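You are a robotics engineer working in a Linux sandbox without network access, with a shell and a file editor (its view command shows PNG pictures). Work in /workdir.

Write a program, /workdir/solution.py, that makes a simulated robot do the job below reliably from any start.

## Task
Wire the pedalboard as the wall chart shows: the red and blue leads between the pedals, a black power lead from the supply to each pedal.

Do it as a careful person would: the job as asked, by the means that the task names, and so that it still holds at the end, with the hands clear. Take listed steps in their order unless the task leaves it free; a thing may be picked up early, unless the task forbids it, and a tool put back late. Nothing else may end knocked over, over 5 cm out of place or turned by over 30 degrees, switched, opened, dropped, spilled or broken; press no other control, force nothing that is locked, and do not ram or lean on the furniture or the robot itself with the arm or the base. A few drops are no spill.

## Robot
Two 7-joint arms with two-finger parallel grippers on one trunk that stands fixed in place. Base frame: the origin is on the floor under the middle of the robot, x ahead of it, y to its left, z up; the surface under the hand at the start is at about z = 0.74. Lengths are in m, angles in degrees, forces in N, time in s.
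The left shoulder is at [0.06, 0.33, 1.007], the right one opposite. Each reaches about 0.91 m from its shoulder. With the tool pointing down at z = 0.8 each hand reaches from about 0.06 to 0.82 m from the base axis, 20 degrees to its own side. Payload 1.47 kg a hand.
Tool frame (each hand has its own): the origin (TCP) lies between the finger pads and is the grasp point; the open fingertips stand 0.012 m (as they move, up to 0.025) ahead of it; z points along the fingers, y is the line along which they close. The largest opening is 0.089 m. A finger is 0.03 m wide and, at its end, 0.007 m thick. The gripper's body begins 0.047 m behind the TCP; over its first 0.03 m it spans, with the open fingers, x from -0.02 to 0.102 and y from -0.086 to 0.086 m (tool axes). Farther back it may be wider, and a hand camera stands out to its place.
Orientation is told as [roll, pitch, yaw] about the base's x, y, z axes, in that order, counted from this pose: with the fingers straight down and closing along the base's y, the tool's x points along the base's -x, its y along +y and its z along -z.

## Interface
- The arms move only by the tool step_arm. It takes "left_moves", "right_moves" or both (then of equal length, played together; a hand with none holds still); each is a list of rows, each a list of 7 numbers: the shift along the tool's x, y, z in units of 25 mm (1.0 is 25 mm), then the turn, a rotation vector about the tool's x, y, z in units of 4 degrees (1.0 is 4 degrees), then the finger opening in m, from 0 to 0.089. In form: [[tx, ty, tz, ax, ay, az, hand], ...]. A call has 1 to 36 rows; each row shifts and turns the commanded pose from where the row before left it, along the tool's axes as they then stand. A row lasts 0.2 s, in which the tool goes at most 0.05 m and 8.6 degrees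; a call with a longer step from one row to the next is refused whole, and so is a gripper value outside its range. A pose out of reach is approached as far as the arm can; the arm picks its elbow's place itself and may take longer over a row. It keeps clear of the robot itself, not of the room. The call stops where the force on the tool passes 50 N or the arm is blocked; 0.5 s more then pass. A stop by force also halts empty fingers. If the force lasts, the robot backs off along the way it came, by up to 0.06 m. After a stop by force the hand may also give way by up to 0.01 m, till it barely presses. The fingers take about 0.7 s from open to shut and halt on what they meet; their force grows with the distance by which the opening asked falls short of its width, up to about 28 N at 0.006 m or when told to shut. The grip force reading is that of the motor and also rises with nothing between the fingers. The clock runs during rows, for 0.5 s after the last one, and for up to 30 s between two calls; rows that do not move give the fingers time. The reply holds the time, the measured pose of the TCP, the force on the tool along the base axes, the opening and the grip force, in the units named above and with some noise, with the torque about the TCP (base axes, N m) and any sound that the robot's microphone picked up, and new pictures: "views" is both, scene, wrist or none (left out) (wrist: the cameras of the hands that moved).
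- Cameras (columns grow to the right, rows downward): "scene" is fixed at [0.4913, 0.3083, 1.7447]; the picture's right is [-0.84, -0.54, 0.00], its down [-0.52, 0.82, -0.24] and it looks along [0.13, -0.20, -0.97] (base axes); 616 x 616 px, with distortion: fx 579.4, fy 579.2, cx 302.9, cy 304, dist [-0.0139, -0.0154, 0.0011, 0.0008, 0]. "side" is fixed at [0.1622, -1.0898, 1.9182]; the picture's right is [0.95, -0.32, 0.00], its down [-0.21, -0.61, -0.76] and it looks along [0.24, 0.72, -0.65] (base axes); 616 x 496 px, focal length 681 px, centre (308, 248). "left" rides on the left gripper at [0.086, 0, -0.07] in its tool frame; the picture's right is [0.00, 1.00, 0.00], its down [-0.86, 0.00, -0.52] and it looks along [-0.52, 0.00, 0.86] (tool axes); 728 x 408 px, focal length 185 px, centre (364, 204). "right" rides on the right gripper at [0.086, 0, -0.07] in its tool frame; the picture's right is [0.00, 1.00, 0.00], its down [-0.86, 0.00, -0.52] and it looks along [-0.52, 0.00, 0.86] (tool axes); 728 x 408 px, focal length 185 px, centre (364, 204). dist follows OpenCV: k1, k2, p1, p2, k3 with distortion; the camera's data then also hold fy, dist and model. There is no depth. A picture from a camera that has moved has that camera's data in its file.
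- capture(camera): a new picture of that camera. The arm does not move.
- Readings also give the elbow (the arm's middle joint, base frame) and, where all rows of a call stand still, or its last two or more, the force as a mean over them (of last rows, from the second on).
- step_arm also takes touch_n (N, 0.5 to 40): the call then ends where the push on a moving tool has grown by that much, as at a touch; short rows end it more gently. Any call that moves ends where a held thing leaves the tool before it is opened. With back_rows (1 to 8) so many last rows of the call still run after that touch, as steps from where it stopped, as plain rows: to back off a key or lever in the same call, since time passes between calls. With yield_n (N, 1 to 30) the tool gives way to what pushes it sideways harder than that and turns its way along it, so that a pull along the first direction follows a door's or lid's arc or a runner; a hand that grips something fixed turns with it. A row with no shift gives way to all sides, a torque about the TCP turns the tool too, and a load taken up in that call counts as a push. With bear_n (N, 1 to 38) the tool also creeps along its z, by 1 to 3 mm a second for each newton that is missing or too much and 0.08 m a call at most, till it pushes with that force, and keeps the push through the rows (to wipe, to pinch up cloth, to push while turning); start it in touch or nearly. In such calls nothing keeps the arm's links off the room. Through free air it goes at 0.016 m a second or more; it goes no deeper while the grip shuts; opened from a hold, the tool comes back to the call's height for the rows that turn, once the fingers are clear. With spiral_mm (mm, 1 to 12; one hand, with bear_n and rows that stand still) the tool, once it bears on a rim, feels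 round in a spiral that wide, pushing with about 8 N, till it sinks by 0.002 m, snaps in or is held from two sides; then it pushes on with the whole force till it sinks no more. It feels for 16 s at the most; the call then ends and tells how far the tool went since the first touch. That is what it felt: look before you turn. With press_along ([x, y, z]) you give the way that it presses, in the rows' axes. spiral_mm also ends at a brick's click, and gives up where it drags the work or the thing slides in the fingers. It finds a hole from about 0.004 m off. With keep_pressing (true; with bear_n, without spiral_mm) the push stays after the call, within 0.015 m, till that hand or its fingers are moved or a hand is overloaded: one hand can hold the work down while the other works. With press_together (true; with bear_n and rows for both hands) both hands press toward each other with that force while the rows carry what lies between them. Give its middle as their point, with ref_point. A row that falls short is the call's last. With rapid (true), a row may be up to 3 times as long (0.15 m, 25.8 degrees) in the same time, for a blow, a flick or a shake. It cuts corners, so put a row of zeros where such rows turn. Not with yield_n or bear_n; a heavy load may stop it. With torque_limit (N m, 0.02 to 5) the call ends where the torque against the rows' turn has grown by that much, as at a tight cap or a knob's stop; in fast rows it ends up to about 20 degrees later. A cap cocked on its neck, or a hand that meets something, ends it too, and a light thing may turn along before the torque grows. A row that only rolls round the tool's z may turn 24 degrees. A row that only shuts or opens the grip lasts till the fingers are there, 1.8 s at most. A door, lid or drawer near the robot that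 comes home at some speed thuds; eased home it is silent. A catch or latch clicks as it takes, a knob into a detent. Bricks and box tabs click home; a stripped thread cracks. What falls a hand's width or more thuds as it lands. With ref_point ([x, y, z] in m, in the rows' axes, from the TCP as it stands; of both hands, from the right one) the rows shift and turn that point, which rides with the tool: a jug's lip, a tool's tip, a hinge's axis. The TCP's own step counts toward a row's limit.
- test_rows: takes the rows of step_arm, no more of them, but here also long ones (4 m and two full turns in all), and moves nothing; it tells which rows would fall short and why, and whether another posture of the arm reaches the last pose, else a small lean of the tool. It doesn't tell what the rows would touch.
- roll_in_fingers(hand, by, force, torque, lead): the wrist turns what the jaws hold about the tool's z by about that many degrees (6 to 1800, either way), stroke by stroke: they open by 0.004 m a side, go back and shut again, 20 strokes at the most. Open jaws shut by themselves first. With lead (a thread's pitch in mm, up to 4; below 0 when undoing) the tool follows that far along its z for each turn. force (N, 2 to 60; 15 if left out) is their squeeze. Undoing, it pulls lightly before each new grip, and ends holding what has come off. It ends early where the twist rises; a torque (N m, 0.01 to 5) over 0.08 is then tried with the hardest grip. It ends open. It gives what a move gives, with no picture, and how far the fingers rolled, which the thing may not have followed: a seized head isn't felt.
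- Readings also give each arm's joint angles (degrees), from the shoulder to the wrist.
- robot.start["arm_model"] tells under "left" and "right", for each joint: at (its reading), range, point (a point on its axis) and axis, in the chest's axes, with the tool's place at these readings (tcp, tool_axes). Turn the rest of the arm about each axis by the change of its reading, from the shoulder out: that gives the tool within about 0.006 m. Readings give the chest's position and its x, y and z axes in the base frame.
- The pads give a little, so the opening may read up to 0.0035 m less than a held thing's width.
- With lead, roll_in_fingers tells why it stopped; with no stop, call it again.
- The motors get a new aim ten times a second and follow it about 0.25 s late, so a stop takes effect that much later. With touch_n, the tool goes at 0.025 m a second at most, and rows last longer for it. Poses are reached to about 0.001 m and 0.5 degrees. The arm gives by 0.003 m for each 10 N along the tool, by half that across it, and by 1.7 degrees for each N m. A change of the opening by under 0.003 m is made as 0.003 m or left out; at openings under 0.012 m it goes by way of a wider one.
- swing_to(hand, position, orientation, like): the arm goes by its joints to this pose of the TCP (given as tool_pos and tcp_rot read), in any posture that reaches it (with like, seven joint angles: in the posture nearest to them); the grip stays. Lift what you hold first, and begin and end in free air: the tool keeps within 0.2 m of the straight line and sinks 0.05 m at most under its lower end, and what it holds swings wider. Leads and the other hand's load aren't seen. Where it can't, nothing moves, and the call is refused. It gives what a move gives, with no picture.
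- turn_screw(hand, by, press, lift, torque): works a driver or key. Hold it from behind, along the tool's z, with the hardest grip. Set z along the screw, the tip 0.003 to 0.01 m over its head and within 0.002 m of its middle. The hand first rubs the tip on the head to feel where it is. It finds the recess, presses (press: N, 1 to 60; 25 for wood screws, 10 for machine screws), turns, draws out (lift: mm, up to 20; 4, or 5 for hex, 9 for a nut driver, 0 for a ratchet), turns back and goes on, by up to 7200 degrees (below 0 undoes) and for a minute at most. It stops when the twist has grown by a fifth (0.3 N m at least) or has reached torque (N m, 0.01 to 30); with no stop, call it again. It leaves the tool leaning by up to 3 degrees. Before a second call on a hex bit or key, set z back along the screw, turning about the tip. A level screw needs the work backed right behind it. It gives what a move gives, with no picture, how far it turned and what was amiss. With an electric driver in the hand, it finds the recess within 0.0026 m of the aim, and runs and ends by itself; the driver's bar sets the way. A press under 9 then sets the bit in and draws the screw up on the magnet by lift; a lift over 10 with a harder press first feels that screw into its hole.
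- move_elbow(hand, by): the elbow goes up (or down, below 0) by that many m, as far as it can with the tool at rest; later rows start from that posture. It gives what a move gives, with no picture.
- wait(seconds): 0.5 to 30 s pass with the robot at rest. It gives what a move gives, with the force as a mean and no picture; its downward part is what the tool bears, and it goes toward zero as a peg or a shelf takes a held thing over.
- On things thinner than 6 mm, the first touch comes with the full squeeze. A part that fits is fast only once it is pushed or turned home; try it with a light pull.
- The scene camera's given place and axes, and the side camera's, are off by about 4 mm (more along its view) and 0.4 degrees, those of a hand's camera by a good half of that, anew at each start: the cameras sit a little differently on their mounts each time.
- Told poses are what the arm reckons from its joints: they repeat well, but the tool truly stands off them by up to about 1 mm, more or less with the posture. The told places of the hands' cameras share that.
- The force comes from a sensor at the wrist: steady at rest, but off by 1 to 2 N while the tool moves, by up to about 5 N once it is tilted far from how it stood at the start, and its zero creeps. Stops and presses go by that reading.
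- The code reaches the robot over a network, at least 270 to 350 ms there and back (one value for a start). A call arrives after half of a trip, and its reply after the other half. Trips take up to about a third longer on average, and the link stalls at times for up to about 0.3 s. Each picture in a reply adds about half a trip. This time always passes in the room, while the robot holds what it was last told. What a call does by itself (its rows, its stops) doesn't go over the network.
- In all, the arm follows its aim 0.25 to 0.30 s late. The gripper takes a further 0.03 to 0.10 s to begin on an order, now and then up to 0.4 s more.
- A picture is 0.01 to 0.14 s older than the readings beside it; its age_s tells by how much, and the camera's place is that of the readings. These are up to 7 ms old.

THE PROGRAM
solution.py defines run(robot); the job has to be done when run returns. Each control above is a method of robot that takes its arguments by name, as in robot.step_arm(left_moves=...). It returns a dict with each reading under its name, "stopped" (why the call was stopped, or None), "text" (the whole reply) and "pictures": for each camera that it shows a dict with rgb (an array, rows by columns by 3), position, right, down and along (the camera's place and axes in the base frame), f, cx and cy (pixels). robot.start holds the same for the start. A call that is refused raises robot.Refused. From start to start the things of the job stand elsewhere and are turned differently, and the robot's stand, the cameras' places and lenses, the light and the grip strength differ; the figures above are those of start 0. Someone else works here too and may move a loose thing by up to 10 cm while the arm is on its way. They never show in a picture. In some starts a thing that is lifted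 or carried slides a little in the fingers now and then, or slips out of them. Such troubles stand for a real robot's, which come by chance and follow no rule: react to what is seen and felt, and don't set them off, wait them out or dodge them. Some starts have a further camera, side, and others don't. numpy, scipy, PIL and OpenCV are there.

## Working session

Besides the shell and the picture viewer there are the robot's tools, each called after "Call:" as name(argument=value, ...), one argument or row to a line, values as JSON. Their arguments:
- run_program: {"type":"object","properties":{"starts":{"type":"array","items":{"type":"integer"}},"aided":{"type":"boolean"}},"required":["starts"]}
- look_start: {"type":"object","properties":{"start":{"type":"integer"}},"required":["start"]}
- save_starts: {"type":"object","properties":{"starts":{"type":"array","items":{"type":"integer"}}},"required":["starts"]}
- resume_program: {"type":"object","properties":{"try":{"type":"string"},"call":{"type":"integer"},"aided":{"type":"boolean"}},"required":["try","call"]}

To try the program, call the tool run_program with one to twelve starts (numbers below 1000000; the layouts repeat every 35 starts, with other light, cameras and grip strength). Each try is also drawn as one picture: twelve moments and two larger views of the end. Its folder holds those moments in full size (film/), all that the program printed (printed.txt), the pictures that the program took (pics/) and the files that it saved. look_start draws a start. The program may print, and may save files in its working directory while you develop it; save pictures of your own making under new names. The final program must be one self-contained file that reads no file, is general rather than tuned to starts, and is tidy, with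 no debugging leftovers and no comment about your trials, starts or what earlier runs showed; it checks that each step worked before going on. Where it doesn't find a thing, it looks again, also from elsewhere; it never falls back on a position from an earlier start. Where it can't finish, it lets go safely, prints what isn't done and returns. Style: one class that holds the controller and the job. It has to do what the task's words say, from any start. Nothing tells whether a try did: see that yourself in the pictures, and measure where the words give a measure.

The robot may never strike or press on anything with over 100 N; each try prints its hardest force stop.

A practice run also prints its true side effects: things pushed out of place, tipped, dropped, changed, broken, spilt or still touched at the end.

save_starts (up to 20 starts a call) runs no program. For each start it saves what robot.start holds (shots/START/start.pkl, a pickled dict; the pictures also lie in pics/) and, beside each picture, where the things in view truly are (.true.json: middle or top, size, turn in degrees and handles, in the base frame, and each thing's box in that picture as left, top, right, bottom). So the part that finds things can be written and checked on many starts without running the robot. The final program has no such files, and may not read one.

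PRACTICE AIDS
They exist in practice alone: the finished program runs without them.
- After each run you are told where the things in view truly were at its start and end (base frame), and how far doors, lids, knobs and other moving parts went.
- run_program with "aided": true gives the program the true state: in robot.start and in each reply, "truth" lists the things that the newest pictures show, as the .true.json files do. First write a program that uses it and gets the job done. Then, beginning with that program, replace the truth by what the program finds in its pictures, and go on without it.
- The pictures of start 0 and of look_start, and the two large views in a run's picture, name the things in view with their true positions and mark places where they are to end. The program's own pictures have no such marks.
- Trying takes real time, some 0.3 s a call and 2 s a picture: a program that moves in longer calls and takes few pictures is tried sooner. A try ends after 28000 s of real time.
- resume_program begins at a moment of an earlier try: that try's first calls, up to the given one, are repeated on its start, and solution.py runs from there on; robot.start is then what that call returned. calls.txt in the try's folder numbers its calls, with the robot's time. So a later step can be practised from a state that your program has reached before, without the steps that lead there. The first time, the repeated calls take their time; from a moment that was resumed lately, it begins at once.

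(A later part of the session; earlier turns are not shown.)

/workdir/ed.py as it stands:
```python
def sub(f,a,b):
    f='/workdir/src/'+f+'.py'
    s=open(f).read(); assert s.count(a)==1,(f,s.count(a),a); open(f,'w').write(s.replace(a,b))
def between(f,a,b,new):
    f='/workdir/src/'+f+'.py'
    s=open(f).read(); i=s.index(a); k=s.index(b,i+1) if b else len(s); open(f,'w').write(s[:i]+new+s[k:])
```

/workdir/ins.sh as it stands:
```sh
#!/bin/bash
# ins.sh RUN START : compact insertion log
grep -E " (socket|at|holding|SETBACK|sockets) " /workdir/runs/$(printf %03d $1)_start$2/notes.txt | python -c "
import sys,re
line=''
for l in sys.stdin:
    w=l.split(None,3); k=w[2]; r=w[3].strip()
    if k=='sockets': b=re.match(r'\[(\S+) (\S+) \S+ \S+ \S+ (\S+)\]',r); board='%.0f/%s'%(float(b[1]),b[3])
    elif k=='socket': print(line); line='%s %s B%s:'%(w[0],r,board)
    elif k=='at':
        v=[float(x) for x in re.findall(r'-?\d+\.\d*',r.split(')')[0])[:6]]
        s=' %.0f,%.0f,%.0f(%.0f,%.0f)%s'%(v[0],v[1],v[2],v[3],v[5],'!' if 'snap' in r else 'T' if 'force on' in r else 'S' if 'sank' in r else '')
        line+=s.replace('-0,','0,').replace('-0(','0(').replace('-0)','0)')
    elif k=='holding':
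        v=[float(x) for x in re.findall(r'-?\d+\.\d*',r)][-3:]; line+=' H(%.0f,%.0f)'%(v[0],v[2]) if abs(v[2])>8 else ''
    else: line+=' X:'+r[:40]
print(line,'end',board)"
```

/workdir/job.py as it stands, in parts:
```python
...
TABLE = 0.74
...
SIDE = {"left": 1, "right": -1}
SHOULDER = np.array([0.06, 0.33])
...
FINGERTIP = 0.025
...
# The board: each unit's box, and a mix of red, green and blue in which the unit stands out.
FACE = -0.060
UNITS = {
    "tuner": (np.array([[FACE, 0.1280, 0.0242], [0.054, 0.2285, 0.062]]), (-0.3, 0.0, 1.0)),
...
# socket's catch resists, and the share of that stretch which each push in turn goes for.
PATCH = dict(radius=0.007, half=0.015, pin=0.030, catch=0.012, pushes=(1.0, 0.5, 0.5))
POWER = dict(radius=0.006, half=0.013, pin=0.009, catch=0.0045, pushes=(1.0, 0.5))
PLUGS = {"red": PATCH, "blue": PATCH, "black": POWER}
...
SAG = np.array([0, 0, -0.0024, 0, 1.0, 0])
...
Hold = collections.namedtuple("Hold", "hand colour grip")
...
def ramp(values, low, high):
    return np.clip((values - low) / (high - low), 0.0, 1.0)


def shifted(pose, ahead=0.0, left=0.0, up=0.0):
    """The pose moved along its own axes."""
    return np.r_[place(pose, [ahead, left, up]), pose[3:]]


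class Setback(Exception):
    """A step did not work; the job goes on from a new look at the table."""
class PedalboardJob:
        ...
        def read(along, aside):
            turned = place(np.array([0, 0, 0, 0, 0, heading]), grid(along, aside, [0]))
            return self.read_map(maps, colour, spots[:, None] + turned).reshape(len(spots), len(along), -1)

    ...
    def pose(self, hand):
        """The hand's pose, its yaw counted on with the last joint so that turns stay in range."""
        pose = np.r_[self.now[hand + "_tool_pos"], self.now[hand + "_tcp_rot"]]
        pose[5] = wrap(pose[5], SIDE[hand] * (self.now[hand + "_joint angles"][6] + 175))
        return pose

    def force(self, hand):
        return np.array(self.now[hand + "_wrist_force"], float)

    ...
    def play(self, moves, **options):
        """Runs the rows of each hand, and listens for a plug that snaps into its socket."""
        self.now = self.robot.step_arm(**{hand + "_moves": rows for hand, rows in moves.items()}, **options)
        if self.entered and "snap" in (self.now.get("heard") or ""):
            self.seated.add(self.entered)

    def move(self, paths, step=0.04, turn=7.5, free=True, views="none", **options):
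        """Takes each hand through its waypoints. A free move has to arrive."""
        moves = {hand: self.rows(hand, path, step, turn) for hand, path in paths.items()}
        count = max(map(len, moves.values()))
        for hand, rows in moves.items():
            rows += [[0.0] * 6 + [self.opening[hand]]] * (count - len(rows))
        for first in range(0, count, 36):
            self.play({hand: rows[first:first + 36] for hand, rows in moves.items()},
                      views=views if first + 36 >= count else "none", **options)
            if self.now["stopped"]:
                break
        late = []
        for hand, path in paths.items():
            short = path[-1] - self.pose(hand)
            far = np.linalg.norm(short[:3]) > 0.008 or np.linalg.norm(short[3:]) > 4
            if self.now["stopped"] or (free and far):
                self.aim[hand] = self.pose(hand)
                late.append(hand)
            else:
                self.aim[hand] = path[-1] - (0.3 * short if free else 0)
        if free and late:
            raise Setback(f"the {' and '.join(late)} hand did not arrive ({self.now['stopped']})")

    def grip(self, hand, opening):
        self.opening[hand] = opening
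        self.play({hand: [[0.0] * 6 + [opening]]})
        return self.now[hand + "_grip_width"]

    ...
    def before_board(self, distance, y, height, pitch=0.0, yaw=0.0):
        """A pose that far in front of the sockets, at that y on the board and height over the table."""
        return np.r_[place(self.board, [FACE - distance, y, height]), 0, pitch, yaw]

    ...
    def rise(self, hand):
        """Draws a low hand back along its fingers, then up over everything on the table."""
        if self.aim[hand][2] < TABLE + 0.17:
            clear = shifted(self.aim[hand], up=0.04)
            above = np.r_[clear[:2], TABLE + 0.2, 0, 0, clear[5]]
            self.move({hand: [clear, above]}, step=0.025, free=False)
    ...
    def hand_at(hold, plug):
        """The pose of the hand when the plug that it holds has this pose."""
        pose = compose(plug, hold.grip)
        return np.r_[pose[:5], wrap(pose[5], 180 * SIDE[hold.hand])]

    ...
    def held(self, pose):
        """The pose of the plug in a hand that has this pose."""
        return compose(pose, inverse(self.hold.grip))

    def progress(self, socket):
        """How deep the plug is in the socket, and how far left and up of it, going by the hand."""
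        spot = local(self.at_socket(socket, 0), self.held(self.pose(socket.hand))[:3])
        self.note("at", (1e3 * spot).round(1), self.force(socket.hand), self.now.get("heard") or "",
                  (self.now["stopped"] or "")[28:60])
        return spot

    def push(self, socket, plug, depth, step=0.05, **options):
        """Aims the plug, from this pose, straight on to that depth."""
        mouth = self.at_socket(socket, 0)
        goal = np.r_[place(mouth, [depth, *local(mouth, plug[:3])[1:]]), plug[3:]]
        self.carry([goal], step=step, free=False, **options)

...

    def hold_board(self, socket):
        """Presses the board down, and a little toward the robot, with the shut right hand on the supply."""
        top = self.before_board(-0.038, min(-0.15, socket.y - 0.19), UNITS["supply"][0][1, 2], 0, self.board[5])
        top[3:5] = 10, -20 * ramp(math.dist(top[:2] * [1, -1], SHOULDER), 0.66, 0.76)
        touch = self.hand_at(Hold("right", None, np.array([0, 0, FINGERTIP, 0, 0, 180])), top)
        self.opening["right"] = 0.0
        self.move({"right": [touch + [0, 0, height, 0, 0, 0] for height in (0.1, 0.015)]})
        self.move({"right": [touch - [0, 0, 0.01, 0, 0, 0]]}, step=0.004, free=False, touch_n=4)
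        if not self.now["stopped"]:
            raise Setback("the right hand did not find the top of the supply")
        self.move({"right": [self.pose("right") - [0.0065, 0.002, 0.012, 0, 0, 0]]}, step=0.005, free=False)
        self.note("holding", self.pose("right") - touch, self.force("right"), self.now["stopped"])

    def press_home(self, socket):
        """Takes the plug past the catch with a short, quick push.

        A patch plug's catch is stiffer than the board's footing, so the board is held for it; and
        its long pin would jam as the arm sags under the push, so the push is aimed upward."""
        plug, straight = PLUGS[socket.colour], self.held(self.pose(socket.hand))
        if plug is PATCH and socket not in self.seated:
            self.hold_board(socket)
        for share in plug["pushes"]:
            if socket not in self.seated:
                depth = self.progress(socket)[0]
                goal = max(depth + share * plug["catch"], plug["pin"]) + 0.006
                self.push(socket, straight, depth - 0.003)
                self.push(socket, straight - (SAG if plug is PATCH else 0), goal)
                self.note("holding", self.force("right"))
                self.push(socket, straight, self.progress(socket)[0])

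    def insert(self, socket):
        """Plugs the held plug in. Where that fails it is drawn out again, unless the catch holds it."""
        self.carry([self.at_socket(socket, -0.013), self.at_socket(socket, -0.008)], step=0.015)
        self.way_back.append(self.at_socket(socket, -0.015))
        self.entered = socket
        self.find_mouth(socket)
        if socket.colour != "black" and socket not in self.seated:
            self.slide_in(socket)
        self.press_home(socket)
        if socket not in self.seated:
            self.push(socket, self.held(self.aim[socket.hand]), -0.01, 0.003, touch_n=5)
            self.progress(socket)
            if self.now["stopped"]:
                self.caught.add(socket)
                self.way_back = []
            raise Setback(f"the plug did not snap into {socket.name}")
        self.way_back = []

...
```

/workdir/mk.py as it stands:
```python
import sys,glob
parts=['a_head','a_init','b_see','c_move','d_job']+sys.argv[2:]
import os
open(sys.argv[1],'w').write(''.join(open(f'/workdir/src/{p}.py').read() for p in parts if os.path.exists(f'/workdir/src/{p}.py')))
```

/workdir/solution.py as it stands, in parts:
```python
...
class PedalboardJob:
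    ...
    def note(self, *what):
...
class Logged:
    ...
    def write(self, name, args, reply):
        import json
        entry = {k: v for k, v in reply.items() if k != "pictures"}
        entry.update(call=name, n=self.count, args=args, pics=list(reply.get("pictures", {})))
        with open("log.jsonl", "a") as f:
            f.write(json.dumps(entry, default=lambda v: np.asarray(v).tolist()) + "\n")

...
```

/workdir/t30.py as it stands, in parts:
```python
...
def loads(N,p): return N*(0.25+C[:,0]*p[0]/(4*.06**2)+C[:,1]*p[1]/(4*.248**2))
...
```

```bash
cd /workdir && python - <<'E'
from ed import *
f='d_job'
between(f,"    def hold_board(self, socket):","    def insert(self, socket):",'''    def hold_board(self, socket):
        """Holds the board down with the idle hand, shut, on a top where there are no controls."""
        if socket.hand == "left":
            hand, x, y = "right", -0.022, np.clip(socket.y - 0.19, -0.222, -0.15)
        else:
            hand, x, y = "left", 0.026, 0.028 if socket.y < -0.17 else 0.093
        top = self.before_board(FACE - x, y, TOP, 0, self.board[5])
        top[3:5] = -10 * SIDE[hand], -20 * ramp(math.dist(top[:2] * [1, SIDE[hand]], SHOULDER), 0.66, 0.76)
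        touch = self.hand_at(Hold(hand, None, np.array([0, 0, FINGERTIP, 0, 0, 180])), top)
        self.opening[hand] = 0.0
        self.move({hand: [touch + [0, 0, height, 0, 0, 0] for height in (0.1, 0.015)]})
        idle = self.force(hand)
        self.move({hand: [touch - [0, 0, 0.01, 0, 0, 0]]}, step=0.004, free=False, touch_n=4)
        if not self.now["stopped"]:
            raise Setback(f"the {hand} hand did not find the top of the board")
        for _ in range(3):
            lack = 24 - (self.force(hand) - idle)[2]
            if lack > 4:
                self.move({hand: [self.aim[hand] - np.array([0.26, 0, 1, 0, 0, 0]) * lack / 2000]}, free=False)
        self.note("holding", self.pose(hand) - touch, self.aim[hand] - self.pose(hand), self.force(hand))

    def press_home(self, socket):
        """Takes the plug past the catch with short, firm pushes, while the board is held.

        The arm sags under such a push, which would jam the pin; so it is aimed a little upward."""
        if socket not in self.seated:
            self.hold_board(socket)
        plug, straight = PLUGS[socket.colour], self.held(self.pose(socket.hand))
        for share in plug["pushes"]:
            if socket not in self.seated:
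                depth = self.progress(socket)[0]
                goal = max(depth + share * plug["catch"], plug["pin"]) + 0.006
                self.push(socket, straight, depth - 0.003)
                self.push(socket, straight - plug["sag"] * SAG, goal)
                self.note("holding", self.force("right" if socket.hand == "left" else "left"))
                self.push(socket, straight, self.progress(socket)[0])

''')
sub('a_head',"pushes=(1.0, 0.5, 0.5))","pushes=(1.0, 0.5, 0.5), sag=1.0)")
sub('a_head',"pushes=(1.0, 0.5))","pushes=(1.0, 0.5), sag=0.5)")
sub('a_head',"FACE = -0.060\n","FACE, TOP = -0.060, 0.062\n")
between('c_move',"        late = []\n","    def grip(self",'''        late = []
        for hand, path in paths.items():
            short = path[-1] - self.pose(hand)
            far = np.linalg.norm(short[:3]) > 0.008 or np.linalg.norm(short[3:]) > 4
            if self.now["stopped"] or (free and far):
                self.aim[hand] = self.pose(hand)
                late.append(hand)
            else:
                self.aim[hand] = path[-1] - (0.3 * short if free else 0)
        if free and late:
            raise Setback(f"the {' and '.join(late)} hand did not arrive ({self.now['stopped']})")

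''')
sub('c_move','''            self.seated.add(self.entered)
''','''            self.seated.add(self.entered)
        if self.now["stopped"]:
            self.aim = {hand: self.pose(hand) for hand in SIDE}
''')
sub('c_move','''        if self.aim[hand][2] < TABLE + 0.17:
            clear = shifted(self.aim[hand], up=0.04)''','''        if self.aim[hand][2] < TABLE + 0.17:
            clear = shifted(self.pose(hand), up=0.04)''')
E
python mk.py job.py && python mk.py solution.py dev1 && python -c "import job" && echo ok
cat >> ins.sh <<'E'
E
sed -i "s/if not seq or//" /dev/null; python - <<'E'
s=open('/workdir/ins.sh').read()
s=s.replace("        line+=s.replace(","        if s==globals().get('prev'): continue\n        prev=s\n        line+=s.replace(")
open('/workdir/ins.sh','w').write(s)
E
```

```text
oksed: couldn't edit /dev/null: not a regular file
```

Call:
run_program(
  starts=[184,131,187],
  aided=true,
)

```text
start 184: the program ran to its end; ended at 691 s after 285 calls; force stops 0; side effects: none; picture: runs/028_start184/film.png
truly, at the start (base frame, m): red patch lead middle [0.608, 0.29, 0.744]; red patch plug middle [0.607, 0.398, 0.747], turned -2.0 degrees; red patch plug middle [0.608, 0.182, 0.747], turned -5.0 degrees; blue patch lead middle [0.589, 0.032, 0.744]; blue patch plug middle [0.572, 0.139, 0.747], turned 6.0 degrees; blue patch plug middle [0.605, -0.075, 0.747], turned 3.0 degrees; power lead middle [0.53, 0.137, 0.742]; power plug middle [0.524, 0.393, 0.746], turned 1.0 degrees; power plug middle [0.533, -0.119, 0.746], turned -179.0 degrees; power lead middle [0.482, 0.126, 0.742]; power plug middle [0.475, 0.381, 0.746], turned 1.0 degrees; power plug middle [0.487, -0.13, 0.746], turned -179.0 degrees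; power lead middle [0.442, 0.044, 0.742]; power plug middle [0.413, 0.298, 0.746], turned 6.0 degrees; power plug middle [0.467, -0.211, 0.746], turned -174.0 degrees; polishing cloth middle [0.598, -0.315, 0.752], its own corners [[0.548, -0.215, 0.742], [0.492, -0.389, 0.741], [0.696, -0.408, 0.741], [0.689, -0.222, 0.741]], 44% lying open
truly, at the end (base frame, m): red patch lead middle [0.594, 0.22, 0.777]; red patch plug middle [0.661, 0.202, 0.782], turned 93.0 degrees; red patch plug middle [0.659, 0.254, 0.782], turned 94.0 degrees; blue patch lead middle [0.599, 0.102, 0.777]; blue patch plug middle [0.664, 0.136, 0.782], turned -86.0 degrees; blue patch plug middle [0.667, 0.084, 0.782], turned -87.0 degrees; power lead middle [0.579, 0.086, 0.757]; power plug middle [0.65, 0.287, 0.782], turned -86.0 degrees; power plug middle [0.667, -0.107, 0.782], turned 142.0 degrees; power lead middle [0.539, 0.037, 0.757]; power plug middle [0.655, 0.169, 0.782], turned -86.0 degrees; power plug middle [0.665, -0.073, 0.782], turned -89.0 degrees; power lead middle [0.532, -0.01, 0.759]; power plug middle [0.66, 0.051, 0.782], turned -87.0 degrees; power plug middle [0.664, -0.039, 0.782], turned -92.0 degrees; polishing cloth middle [0.598, -0.315, 0.752], its own corners [[0.548, -0.215, 0.742], [0.492, -0.389, 0.741], [0.696, -0.408, 0.741], [0.689, -0.222, 0.741]], 44% lying open
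All ten plugs are home.
time 690.6

start 131: the program ran to its end; ended at 694 s after 288 calls; force stops 0; side effects: none; picture: runs/028_start131/film.png
truly, at the start (base frame, m): red patch lead middle [0.617, 0.298, 0.744]; red patch plug middle [0.628, 0.405, 0.747], turned -8.0 degrees; red patch plug middle [0.607, 0.19, 0.747], turned -11.0 degrees; blue patch lead middle [0.629, -0.064, 0.744]; blue patch plug middle [0.628, 0.044, 0.747], turned -2.0 degrees; blue patch plug middle [0.63, -0.172, 0.747], turned -5.0 degrees; power lead middle [0.58, 0.08, 0.742]; power plug middle [0.567, 0.336, 0.746], turned 2.0 degrees; power plug middle [0.59, -0.175, 0.746], turned -178.0 degrees; power lead middle [0.536, 0.18, 0.742]; power plug middle [0.509, 0.434, 0.746], turned 6.0 degrees; power plug middle [0.561, -0.074, 0.746], turned -174.0 degrees; power lead middle [0.479, 0.056, 0.742]; power plug middle [0.472, 0.311, 0.746], turned 1.0 degrees; power plug middle [0.484, -0.2, 0.746], turned -179.0 degrees; pedalboard middle [0.759, 0.17, 0.778], turned -81.0 degrees
truly, at the end (base frame, m): red patch lead middle [0.616, 0.265, 0.777]; red patch plug middle [0.684, 0.254, 0.782], turned 99.0 degrees; red patch plug middle [0.677, 0.306, 0.782], turned -91.0 degrees; blue patch lead middle [0.634, 0.149, 0.777]; blue patch plug middle [0.695, 0.189, 0.782], turned 60.0 degrees; blue patch plug middle [0.702, 0.137, 0.782], turned -82.0 degrees; power lead middle [0.614, 0.129, 0.757]; power plug middle [0.664, 0.337, 0.782], turned -80.0 degrees; power plug middle [0.723, -0.052, 0.782], turned -84.0 degrees; power lead middle [0.58, 0.077, 0.758]; power plug middle [0.682, 0.22, 0.782], turned -81.0 degrees; power plug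 middle [0.718, -0.019, 0.782], turned -82.0 degrees; power lead middle [0.578, 0.029, 0.759]; power plug middle [0.699, 0.104, 0.782], turned -83.0 degrees; power plug middle [0.712, 0.014, 0.782], turned -77.0 degrees; polishing cloth middle [0.648, -0.315, 0.752], its own corners [[0.598, -0.215, 0.742], [0.542, -0.389, 0.741], [0.746, -0.408, 0.741], [0.739, -0.222, 0.741]], 44% lying open
All ten plugs are home.
time 693.7

start 187: the program ran to its end; ended at 696 s after 298 calls; force stops 2, the hardest at 85 N; side effects: none; picture: runs/028_start187/film.png
truly, at the start (base frame, m): red patch lead middle [0.57, 0.275, 0.744]; red patch plug middle [0.57, 0.383, 0.747], turned -2.0 degrees; red patch plug middle [0.57, 0.167, 0.747], turned -5.0 degrees; blue patch lead middle [0.616, -0.076, 0.744]; blue patch plug middle [0.593, 0.029, 0.747], turned 16.0 degrees; blue patch plug middle [0.64, -0.182, 0.747], turned 10.0 degrees; power lead middle [0.524, 0.185, 0.742]; power plug middle [0.524, 0.441, 0.746], turned 0.0 degrees; power plug middle [0.521, -0.071, 0.746], turned 180.0 degrees; power lead middle [0.593, 0.072, 0.742]; power plug middle [0.625, 0.325, 0.746], turned -7.0 degrees; power plug middle [0.56, -0.182, 0.746], turned 173.0 degrees; power lead middle [0.464, 0.102, 0.742]; power plug middle [0.418, 0.354, 0.746], turned 10.0 degrees; power plug middle [0.508, -0.15, 0.746], turned -170.0 degrees; polishing cloth middle [0.597, -0.315, 0.752], its own corners [[0.548, -0.215, 0.742], [0.492, -0.39, 0.741], [0.696, -0.408, 0.741], [0.689, -0.222, 0.741]], 44% lying open
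truly, at the end (base frame, m): red patch lead middle [0.597, 0.24, 0.777]; red patch plug middle [0.666, 0.225, 0.782], turned 96.0 degrees; red patch plug middle [0.66, 0.277, 0.782], turned 100.0 degrees; blue patch lead middle [0.611, 0.121, 0.775]; blue patch plug middle [0.672, 0.16, 0.782], turned -80.0 degrees; blue patch plug middle [0.678, 0.108, 0.782], turned -84.0 degrees; power lead middle [0.547, 0.014, 0.759]; power plug middle [0.673, 0.074, 0.782], turned -83.0 degrees; power plug middle [0.682, -0.015, 0.782], turned -78.0 degrees; power lead middle [0.589, 0.104, 0.757]; power plug middle [0.649, 0.309, 0.782], turned -81.0 degrees; power plug middle [0.689, -0.082, 0.782], turned -92.0 degrees; power lead middle [0.553, 0.052, 0.757]; power plug middle [0.661, 0.192, 0.781], turned -78.0 degrees; power plug middle [0.685, -0.049, 0.782], turned -87.0 degrees; polishing cloth middle [0.597, -0.315, 0.752], its own corners [[0.548, -0.215, 0.742], [0.492, -0.39, 0.741], [0.696, -0.408, 0.741], [0.689, -0.222, 0.741]], 44% lying open
All ten plugs are home.
time 695.6
```

```bash
cd /workdir && for s in 184 131 187; do ./ins.sh 28 $s; done; python - <<'E'
import json
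L=[json.loads(l) for l in open('runs/028_start187/log.jsonl')]
for e in L:
    if 'passed its limit' in (e.get('stopped') or ''):
        for n in range(e['n']-4,e['n']+2):
            x=L[n]; print(n,list(x['args'])[:1],(x['stopped'] or '')[:60],'|L',x['left_tool_pos'],x['left_wrist_force'],'|R',x['right_tool_pos'],x['right_wrist_force'])
E
```

```text
9 tuner OUT B732/2.3: 12,0,-1(3,-2)T 18,1,0(0,0)T H(-3,21) 17,1,0(2,-1) H(-3,23) 29,1,0(-13,0)!
36 compressor IN B733/2.5: 11,1,0(-1,0)T 19,0,0(0,0)T H(-3,21) 19,1,0(2,-1) H(-2,21) 30,0,0(-11,1)!
63 compressor OUT B732/2.5: 6,1,0(0,0)T 12,1,0(3,-2)T H(-4,21) 11,1,1(2,-2) H(-2,21) 29,1,0(-14,0)!
90 overdrive IN B733/2.3: 10,1,0(-1,0)T 20,1,0(2,-1)T H(-4,23) 19,1,0(2,-1) H(-4,23) 30,1,0(-14,0)!
117 supply 3 B732/2.6: 2,1,0(2,0)T 4,1,0(-2,1)S H(-1,21) 3,1,0(1,-1) H(0,21) 8,1,0(-15,3)!
148 tuner 9V B732/2.7: -2,1,0(0,0)T 2,0,0(-1,0)S H(-2,22) 2,1,0(0,-2) H(-1,21) 8,1,0(-18,3)!
174 supply 2 B733/2.4: 2,0,0(-2,0)T 5,0,0(-1,-1)S H(0,20) 4,0,0(-1,-1) H(0,20) 10,0,0(-15,2)!
203 compressor 9V B734/2.4: 1,1,0(-1,-1)T 4,1,0(-8,-2) H(-4,22) 4,1,0(-1,-2) H(-3,22) 9,1,0(-16,3)!
229 supply 1 B733/2.4: 0,0,0(0,0)T 4,0,-1(-1,1)S H(-1,19) 3,1,-1(0,-1) H(-1,18) 9,0,-1(-12,3)!
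257 overdrive 9V B734/2.4: -1,0,0(-1,0)T 4,1,0(-6,-3) H(-4,22) 4,1,0(-1,-2) H(-4,22) 8,1,0(-17,3)! end 733/2.6

9 tuner OUT B758/9.2: 1,0,0(0,0)T 17,0,0(-1,0)S 18,1,0(2,-1)T H(-2,20) 18,0,0(2,-2) H(-2,21) 30,0,0(-13,2)!
37 compressor IN B758/8.5: 5,0,-1(1,-2)T 9,0,0(3,-5)T H(-1,21) 7,0,0(0,-1) H(-0,20) 29,0,-2(-11,-3)
64 compressor OUT B759/8.5: 0,0,0(-1,0)T 16,1,0(-2,0)S 16,1,0(1,0)T H(-1,21) 16,1,0(1,-2) H(-1,21) 28,1,0(-18,2)!
92 overdrive IN B759/8.6: 12,0,0(2,-1)T 18,-1,0(1,-1)T H(-1,21) 18,-1,0(1,-1) H(-0,20) 30,-1,0(-15,2)!
119 supply 3 B758/8.5: 0,0,-1(-1,0)T 10,5,-1(-3,-4)S H(-0,21) 10,5,-1(0,0) H(1,20) 15,5,-1(-15,3)!
148 tuner 9V B765/8.8: 2,-1,0(0,-1)T 6,0,1(-7,-1) H(-1,20) 6,0,1(-1,-1) H(-0,20) 11,0,1(-14,2)!
174 supply 2 B764/8.8: 1,1,-1(-1,0)T 6,1,-1(-2,0)S H(1,22) 5,1,-1(0,-1) H(1,22) 10,1,0(-12,3)!
205 compressor 9V B765/8.3: -1,0,0(-1,0)T 3,0,0(-3,0)S H(-1,21) 2,0,0(-1,-1) H(0,20) 8,0,0(-20,4)!
231 supply 1 B766/8.4: 1,3,-1(-3,0)T 6,3,0(-2,0)S H(-1,22) 6,3,0(1,-1) H(-1,22) 11,3,0(-11,1)!
260 overdrive 9V B766/8.4: -2,-2,0(-2,0)T 2,3,0(-3,1)S H(-1,20) 2,3,0(-1,-1) H(0,20) 8,3,0(-20,3)! end 766/8.6

9 tuner OUT B734/5.2: 11,0,0(0,-1)T 20,0,0(2,-2)T H(-3,21) 18,0,0(2,-2) H(-3,21) 30,0,0(-12,1)!
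36 compressor IN B734/5.0: 11,0,0(-1,0)T 18,0,0(1,-1)T H(-3,22) 18,0,0(1,-1) H(-3,23) 30,0,0(-10,-1)!
63 compressor OUT B735/5.0: 11,0,0(2,-1)T 18,1,0(1,-1)T H(-2,22) 17,1,0(2,-1) H(-2,22) 29,1,0(-14,1)!
90 overdrive IN B736/4.6: 8,0,0(-1,0)T 12,0,0(4,-3)T H(-1,22) 12,0,0(2,-1) H(-1,21) 29,0,-1(-14,0)!
117 supply 3 B735/5.0: -2,0,0(0,0)T 5,0,1(-1,-2)S H(-1,22) 4,0,1(0,-1) H(-0,22) 9,0,1(-11,2)!
146 tuner 9V B737/5.5:
159 tuner 9V B736/5.4: -2,0,0(0,-1)T 3,0,-2(-2,0)S H(-2,21) 3,0,-2(0,-1) H(-1,20) 8,0,-2(-16,2)!
185 supply 2 B738/4.7: -2,0,0(-1,1)T 9,-1,2(-3,-5)S H(1,21) 9,-1,2(2,-1) H(2,20) 13,-1,1(-15,3)!
214 compressor 9V B742/5.9: 2,1,-1(1,0)T 4,1,-1(-5,-6) H(-2,22) 3,0,-1(-2,-1) H(-1,20) 8,0,0(-19,4)!
240 supply 1 B741/6.1: -3,0,0(0,0)T 3,0,1(-1,0)S H(1,20) 2,-1,1(0,-1) H(3,18) 8,-1,1(-17,4)!
270 overdrive 9V B743/6.0: -2,0,-1(-1,-2)T 3,0,-1(-2,-1)S H(-2,22) 2,0,-1(-1,-1) H(-1,21) 7,0,-1(-20,3)! end 742/6.3
138 ['right_moves']  |L [0.7519, 0.1732, 0.8285] [-0.5, -0.9, 22.2] |R [0.674, -0.0822, 0.8041] [-11.1, -4.4, 2.0]
139 ['right_moves']  |L [0.7519, 0.1732, 0.8285] [-1.2, -1.0, 22.5] |R [0.674, -0.0822, 0.804] [0.7, -0.8, -1.1]
140 ['right_moves']  |L [0.7519, 0.1732, 0.8285] [-0.9, -0.9, 22.5] |R [0.6733, -0.0821, 0.8051] [0.2, -0.5, 0.3]
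141 ['right_moves']  |L [0.7519, 0.1732, 0.8285] [-0.9, -1.0, 22.4] |R [0.6746, -0.0814, 0.9403] [0.2, -0.4, 0.3]
142 ['left_moves'] stopped in row 6 (left hand): the force on the tool passed i |L [0.7489, 0.1664, 0.9331] [-0.8, -2.5, -1.0] |R [0.6713, -0.0762, 0.9402] [-5.5, 2.7, -0.3]
143 ['hand']  |L [0.5801, 0.31, 0.9802] [-0.1, -0.3, -0.1] |R [0.6747, -0.0811, 0.9397] [0.4, -0.3, -0.1]
206 ['right_moves']  |L [0.7541, 0.1758, 0.8285] [1.7, 0.3, 20.2] |R [0.6791, -0.0492, 0.8051] [-14.8, -4.4, 2.8]
207 ['right_moves']  |L [0.7542, 0.1758, 0.8284] [0.6, 0.4, 21.0] |R [0.6788, -0.0494, 0.8049] [-1.4, 0.8, -1.1]
208 ['right_moves']  |L [0.7542, 0.1758, 0.8284] [0.4, 0.4, 21.0] |R [0.679, -0.0491, 0.8055] [0.1, -0.1, -0.1]
209 ['right_moves']  |L [0.7542, 0.1758, 0.8284] [0.4, 0.6, 21.0] |R [0.6802, -0.049, 0.9395] [0.0, -0.2, -0.3]
210 ['left_moves'] stopped in row 6 (left hand): the force on the tool passed i |L [0.7512, 0.1721, 0.9314] [-14.7, 5.0, 2.6] |R [0.6785, -0.0467, 0.9398] [-2.5, 0.7, -0.5]
211 ['hand']  |L [0.58, 0.3097, 0.9807] [-0.6, -0.4, -0.3] |R [0.6809, -0.049, 0.9397] [0.1, -0.1, 0.2]
```

```bash
cd /workdir && python - <<'E'
import json,numpy as np
np.set_printoptions(precision=2,suppress=True,linewidth=200)
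L=[json.loads(l) for l in open('runs/028_start187/log.jsonl')]
for n in (133,141,142,143,209,210,265,266,267):
    x=L[n]; print(n,x['time_s'],'|L',x['left_tool_pos'],x['left_tcp_rot'],x['left_elbow'],x['left_joint angles'],x['left_ft_torque'],'|R',x['right_tool_pos'],x['right_elbow'],x['right_joint angles'])
print(np.array(L[142]['args']['left_moves'])); print(L[142]['stopped'])
E
ls runs/028_start187/film | tr '\n' ' '; cat kin.py | head -40
```

```text
133 304.0 |L [0.752, 0.1733, 0.8287] [9.9, 11.2, -175.3] [0.2852, 0.1669, 1.1152] [45.3, 63.2, -58.9, 72.3, 66.2, 63.5, -14.7] [0.02, -0.11, 0.01] |R [0.6692, -0.0828, 0.8041] [0.317, -0.279, 1.1481] [6.4, 52.4, 24.9, 69.6, -21.0, 65.0, 28.1]
141 313.8 |L [0.7519, 0.1732, 0.8285] [10.3, 12.2, -175.3] [0.282, 0.166, 1.117] [45.8, 62.7, -58.5, 73.6, 66.6, 61.9, -15.6] [0.04, 0.25, 0.01] |R [0.6746, -0.0814, 0.9403] [0.295, -0.275, 1.1819] [7.9, 44.7, 25.3, 60.0, -17.9, 78.7, 25.9]
142 316.1 |L [0.7489, 0.1664, 0.9331] [1.0, 5.5, -175.0] [0.3051, 0.2039, 1.1189] [36.9, 62.9, -62.8, 47.1, 53.3, 85.2, 1.2] [0.23, 0.0, 0.01] |R [0.6713, -0.0762, 0.9402] [0.294, -0.2729, 1.1809] [8.3, 44.9, 25.7, 59.9, -17.7, 78.9, 25.8]
143 318.5 |L [0.5801, 0.31, 0.9802] [0.0, 0.1, 179.9] [0.1788, 0.1642, 1.224] [69.3, 42.1, -88.7, 100.8, 42.7, 81.0, -27.2] [0.05, -0.02, -0.01] |R [0.6747, -0.0811, 0.9397] [0.295, -0.2742, 1.182] [8.0, 44.8, 25.3, 60.0, -17.9, 78.8, 25.9]
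209 477.5 |L [0.7542, 0.1758, 0.8284] [10.4, 12.5, -175.2] [0.284, 0.1671, 1.1171] [45.3, 62.7, -58.2, 73.4, 66.7, 61.6, -15.8] [0.04, 0.13, -0.02] |R [0.6802, -0.049, 0.9395] [0.3058, -0.2491, 1.154] [13.4, 50.9, 23.9, 48.9, -18.2, 83.2, 27.0]
210 479.8 |L [0.7512, 0.1721, 0.9314] [1.8, 6.8, -173.2] [0.299, 0.203, 1.13] [37.5, 59.9, -58.0, 51.5, 48.7, 80.5, 2.4] [-0.5, -1.59, 0.96] |R [0.6785, -0.0467, 0.9398] [0.306, -0.2478, 1.1542] [13.7, 51.1, 24.0, 48.5, -18.1, 83.5, 26.9]
265 617.2 |L [0.7522, 0.24, 0.828] [10.3, 9.5, -174.1] [0.2979, 0.1899, 1.117] [39.9, 62.8, -59.6, 73.1, 66.8, 66.6, -19.6] [-0.06, 0.13, -0.01] |R [0.6813, -0.0267, 0.9398] [0.3108, -0.2291, 1.1321] [17.5, 55.7, 23.2, 39.9, -19.1, 86.8, 25.4]
266 619.6 |L [0.7409, 0.2478, 0.9294] [0.4, 0.3, -173.8] [0.3178, 0.2339, 1.12] [30.1, 62.9, -63.7, 46.5, 53.4, 91.3, -4.2] [-0.09, -0.93, 0.16] |R [0.6814, -0.0271, 0.9398] [0.3108, -0.2301, 1.1329] [17.3, 55.5, 23.3, 40.3, -19.0, 86.6, 25.4]
267 621.9 |L [0.58, 0.3103, 0.9802] [-0.2, 0.0, -179.9] [0.1791, 0.1639, 1.2229] [69.2, 42.2, -88.7, 100.7, 42.7, 81.1, -27.0] [0.01, -0.1, -0.02] |R [0.6815, -0.027, 0.9394] [0.3099, -0.2301, 1.1329] [17.3, 55.5, 23.3, 40.4, -19.0, 86.6, 25.4]
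[[ 0.11  0.04 -0.77 -0.03  0.08  0.01  0.  ]
 [ 0.11  0.05 -0.77 -0.03  0.08  0.01  0.  ]
 [ 0.12  0.05 -0.77 -0.03  0.08  0.01  0.  ]
 [ 0.21  0.17 -0.94  0.86 -1.01 -0.15  0.  ]
 [ 0.14  0.12 -0.96  0.86 -1.01 -0.09  0.  ]
 [ 0.07  0.06 -0.97  0.86 -1.02 -0.03  0.  ]]
stopped in row 6 (left hand): the force on the tool passed its limit at 85 N (the readings are from after the stop); the commanded pose is now the measured one
00_0s.png 01_25s.png 02_63s.png 03_87s.png 04_109s.png 05_158s.png 06_195s.png 07_278s.png 08_352s.png 09_439s.png 10_622s.png 11_696s.png import numpy as np
from scipy.spatial.transform import Rotation as Rot
from scipy.optimize import least_squares
from base import rot
class Kin:
    def __init__(s,start,h):
        m=start['arm_model'][h]; s.q0=np.array(m['at']); s.ax=np.array(m['axis']); s.ax/=np.linalg.norm(s.ax,axis=1)[:,None]
        c=np.array(start['chest position']); s.pt=np.array(m['point'])+c; s.tcp=np.array(m['tcp'])+c
        s.R=rot(*start[h+'_tcp_rot']); s.rng=np.array(m['range'])
    def fk(s,q):
        R=np.eye(3); t=np.zeros(3); pts=[]
        for a,p,d in zip(s.ax,s.pt,np.radians(q-s.q0)):
            pts.append(R@p+t)
            r=Rot.from_rotvec(a*d).as_matrix(); t=t+R@(p-r@p); R=R@r
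        return R@s.tcp+t,R@s.R,np.array(pts)
    def ik(s,p,R,seed,extra):
        def f(q):
            a,b,pts=s.fk(q)
            return np.r_[(a-p)*1000,np.degrees(Rot.from_matrix(b@R.T).as_rotvec())*3,extra(q,pts),0.002*(q-seed)]
        r=least_squares(f,seed); return r.x,np.abs(r.fun[:7]).max(),s.fk(r.x)[2]
```

```bash
cd /workdir && cat src/a_head* src/a_init* src/c_move*
```

```text
"""Wires the pedalboard: two patch leads between the pedals, a power lead to each pedal."""
import collections
import itertools
import math

import cv2
import numpy as np
from scipy.ndimage import map_coordinates
from scipy.spatial.transform import Rotation

# A pose is [x, y, z, roll, pitch, yaw] in m and degrees. A hand's own axes are x ahead (away
# from its camera), y left, z up; a plug's x points to its tip; the board's x points from the
# sockets to its back, with the origin on the table under its middle.
TABLE = 0.74
TOOL = np.diag([-1.0, 1.0, -1.0])
SIDE = {"left": 1, "right": -1}
SHOULDER = np.array([0.06, 0.33])
REACH = 0.7
WALL = 0.485
FINGERTIP = 0.025
FINGER_FLANK = ((0.0, 0.007), (0.012, 0.01), (0.025, 0.013), (0.046, 0.018), (0.054, 0.025),
                (0.061, 0.032), (0.075, 0.04))   # height over the tip, thickness there
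CAMERA_HOUSING = (0.102, 0.04, 0.072)            # ahead, to each side, over the fingertips
LOOSE, AJAR, WIDE = 0.021, 0.024, 0.089

# Where each hand waits, with joint angles that keep the elbow in from the wall on the left.
HOME = {"left": (np.array([0.58, 0.31, 0.98, 0, 0, 180]), [69, 45, -91, 100, 46, 83, -29]),
        "right": (np.array([0.62, -0.38, 0.98, 0, 0, -180]), [-25, 19, 24, 92, -8, 70, 0])}

# The board: each unit's box, and a mix of red, green and blue in which the unit stands out.
FACE, TOP = -0.060, 0.062
UNITS = {
    "tuner": (np.array([[FACE, 0.1280, 0.0242], [0.054, 0.2285, 0.062]]), (-0.3, 0.0, 1.0)),
    "compressor": (np.array([[FACE, 0.010, 0.0242], [0.054, 0.110, 0.062]]), (-1.0, 1.0, 0.0)),
    "overdrive": (np.array([[FACE, -0.1082, 0.0242], [0.054, -0.008, 0.062]]), (1.0, -1.3, 0.0)),
    "supply": (np.array([[FACE, -0.236, 0.0242], [0.019, -0.1285, 0.062]]), (-1.0, 0.0, 0.3)),
}
BOARD_SOLIDS = np.array([
    [[-0.061, -0.250, 0.0], [0.063, 0.247, 0.025]],    # base
    [[FACE, -0.237, 0.02], [0.055, 0.229, 0.063]],     # units
    [[-0.040, -0.108, 0.06], [0.050, 0.229, 0.078]],   # knobs and switches
])
BOARD_SHADOW = np.array([[-0.078, -0.25, 0.0], [0.063, 0.247, 0.007]])
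SOCKET_HEIGHT = 0.042

# The wall chart, one lead a line in working order. A socket has its y on the board, the colour
# of its lead and the hand that plugs it.
Socket = collections.namedtuple("Socket", "name y colour hand")
WIRING = (
    (Socket("tuner OUT", 0.1453, "red", "left"), Socket("compressor IN", 0.0931, "red", "left")),
    (Socket("compressor OUT", 0.0269, "blue", "left"), Socket("overdrive IN", -0.025, "blue", "left")),
    (Socket("supply 3", -0.2164, "black", "right"), Socket("tuner 9V", 0.1785, "black", "left")),
    (Socket("supply 2", -0.182, "black", "right"), Socket("compressor 9V", 0.06, "black", "left")),
    (Socket("supply 1", -0.1477, "black", "right"), Socket("overdrive 9V", -0.058, "black", "left")),
)

# Plugs: the body's radius and half length, the pin's length, the last stretch of it that a
# socket's catch resists, and the share of that stretch which each push in turn goes for.
PATCH = dict(radius=0.007, half=0.015, pin=0.030, catch=0.012, pushes=(1.0, 0.5, 0.5), sag=1.0)
POWER = dict(radius=0.006, half=0.013, pin=0.009, catch=0.0045, pushes=(1.0, 0.5), sag=0.5)
PLUGS = {"red": PATCH, "blue": PATCH, "black": POWER}
CABLE = 0.48
SEATED_GAP = 0.0065
STIFFNESS = 2500.0
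SAG = np.array([0, 0, -0.0024, 0, 1.0, 0])
CELL = 0.0015
TRIES = 10

# How a hand holds a plug: grip is the hand's pose in the plug's axes.
Hold = collections.namedtuple("Hold", "hand colour grip")


def axes_of(pose):
    return Rotation.from_euler("xyz", pose[3:], degrees=True).as_matrix()


def place(pose, points):
    """Points given in a pose's own axes, in the base frame."""
    return np.asarray(points) @ axes_of(pose).T + pose[:3]


def local(pose, points):
    """Points of the base frame, in a pose's own axes."""
    return (np.asarray(points) - pose[:3]) @ axes_of(pose)


def compose(pose, inner):
    """A pose given in another pose's own axes, in the base frame."""
    turn = Rotation.from_matrix(axes_of(pose) @ axes_of(inner))
    return np.r_[place(pose, inner[:3]), turn.as_euler("xyz", degrees=True)]


def inverse(pose):
    turn = Rotation.from_matrix(axes_of(pose).T)
    return np.r_[local(pose, np.zeros(3)), turn.as_euler("xyz", degrees=True)]


def wrap(angle, middle=0.0):
    return (angle - middle + 180.0) % 360.0 - 180.0 + middle


def unit(vectors):
    return vectors / np.maximum(np.linalg.norm(vectors, axis=-1, keepdims=True), 1e-12)


def grid(*values):
    return np.array(list(itertools.product(*values)), float)


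def sample(image, pixels):
    return map_coordinates(image, [pixels[..., 1], pixels[..., 0]], order=1)


def warp(image, pixels):
    pixels = pixels.astype(np.float32)
    return cv2.remap(image, pixels[..., 0], pixels[..., 1], cv2.INTER_LINEAR)


def ramp(values, low, high):
    return np.clip((values - low) / (high - low), 0.0, 1.0)


def shifted(pose, ahead=0.0, left=0.0, up=0.0):
    """The pose moved along its own axes."""
    return np.r_[place(pose, [ahead, left, up]), pose[3:]]


class Setback(Exception):
    """A step did not work; the job goes on from a new look at the table."""
class PedalboardJob:
    def __init__(self, robot):
        self.robot = robot
        self.now = robot.start
        self.aim = {hand: self.pose(hand) for hand in SIDE}
        self.opening = dict.fromkeys(SIDE, WIDE)
        self.mounts = {hand: np.zeros(6) for hand in SIDE}
        self.board = self.search_board(self.views_of(robot.start))
        self.seated = set()
        self.caught = set()      # sockets that held on to their plug without a snap
        self.tries = collections.Counter()
        self.looks = itertools.count()
        self.other_end = None    # where the loose plug of the black lead in work was last known
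        self.strangers = []      # black plugs that did not follow when that lead was tugged
        self.blanks = []         # places where a close look found no plug
        self.crowded = False     # whether the fingers found no room round the last plug
        self.hold = None
        self.entered = None      # the socket that the held plug is at
        self.way_back = []       # the poses that the held plug has been carried through

    # ------------------------------------------------------------------ moving

    def pose(self, hand):
        """The hand's pose, its yaw counted on with the last joint so that turns stay in range."""
        pose = np.r_[self.now[hand + "_tool_pos"], self.now[hand + "_tcp_rot"]]
        pose[5] = wrap(pose[5], SIDE[hand] * (self.now[hand + "_joint angles"][6] + 175))
        return pose

    def force(self, hand):
        return np.array(self.now[hand + "_wrist_force"], float)

    def rows(self, hand, waypoints, step, turn):
        rows, here = [], self.aim[hand]
        for goal in waypoints:
            way = goal - here
            count = math.ceil(max(np.linalg.norm(way[:3]) / step, np.linalg.norm(way[3:]) / turn, 1))
            for there in np.linspace(here, goal, count + 1)[1:]:
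                axes = axes_of(here) @ TOOL
                spin = Rotation.from_matrix(axes.T @ axes_of(there) @ TOOL).as_rotvec()
                row = [*((there - here)[:3] @ axes / 0.025), *(np.degrees(spin) / 4), self.opening[hand]]
                rows.append([float(value) for value in row])
                here = there
        return rows

    def play(self, moves, **options):
        """Runs the rows of each hand, and listens for a plug that snaps into its socket."""
        self.now = self.robot.step_arm(**{hand + "_moves": rows for hand, rows in moves.items()}, **options)
        if self.entered and "snap" in (self.now.get("heard") or ""):
            self.seated.add(self.entered)
        if self.now["stopped"]:
            self.aim = {hand: self.pose(hand) for hand in SIDE}

    def move(self, paths, step=0.04, turn=7.5, free=True, views="none", **options):
        """Takes each hand through its waypoints. A free move has to arrive."""
        moves = {hand: self.rows(hand, path, step, turn) for hand, path in paths.items()}
        count = max(map(len, moves.values()))
        for hand, rows in moves.items():
            rows += [[0.0] * 6 + [self.opening[hand]]] * (count - len(rows))
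        for first in range(0, count, 36):
            self.play({hand: rows[first:first + 36] for hand, rows in moves.items()},
                      views=views if first + 36 >= count else "none", **options)
            if self.now["stopped"]:
                break
        late = []
        for hand, path in paths.items():
            short = path[-1] - self.pose(hand)
            far = np.linalg.norm(short[:3]) > 0.008 or np.linalg.norm(short[3:]) > 4
            if self.now["stopped"] or (free and far):
                self.aim[hand] = self.pose(hand)
                late.append(hand)
            else:
                self.aim[hand] = path[-1] - (0.3 * short if free else 0)
        if free and late:
            raise Setback(f"the {' and '.join(late)} hand did not arrive ({self.now['stopped']})")

    def grip(self, hand, opening):
        self.opening[hand] = opening
        self.play({hand: [[0.0] * 6 + [opening]]})
        return self.now[hand + "_grip_width"]

    def look(self, paths):
        self.move(paths, views="wrist")
        return self.views_of(self.now)

    def before_board(self, distance, y, height, pitch=0.0, yaw=0.0):
        """A pose that far in front of the sockets, at that y on the board and height over the table."""
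        return np.r_[place(self.board, [FACE - distance, y, height]), 0, pitch, yaw]

    def go_home(self):
        """Swings each arm, from well over the table, into its home posture."""
        for hand, (pose, angles) in HOME.items():
            if abs(np.subtract(self.now[hand + "_joint angles"], angles)).max() > 4:
                self.rise(hand)
                self.now = self.robot.swing_to(hand=hand, position=pose[:3].tolist(),
                                               orientation=pose[3:].tolist(), like=angles)
                self.aim[hand] = self.pose(hand) if self.now["stopped"] else pose
                if self.now["stopped"]:
                    raise Setback(f"the {hand} arm was stopped ({self.now['stopped']})")
        return True

    def rise(self, hand):
        """Draws a low hand back along its fingers, then up over everything on the table."""
        if self.aim[hand][2] < TABLE + 0.17:
            clear = shifted(self.pose(hand), up=0.04)
            above = np.r_[clear[:2], TABLE + 0.2, 0, 0, clear[5]]
            self.move({hand: [clear, above]}, step=0.025, free=False)
```

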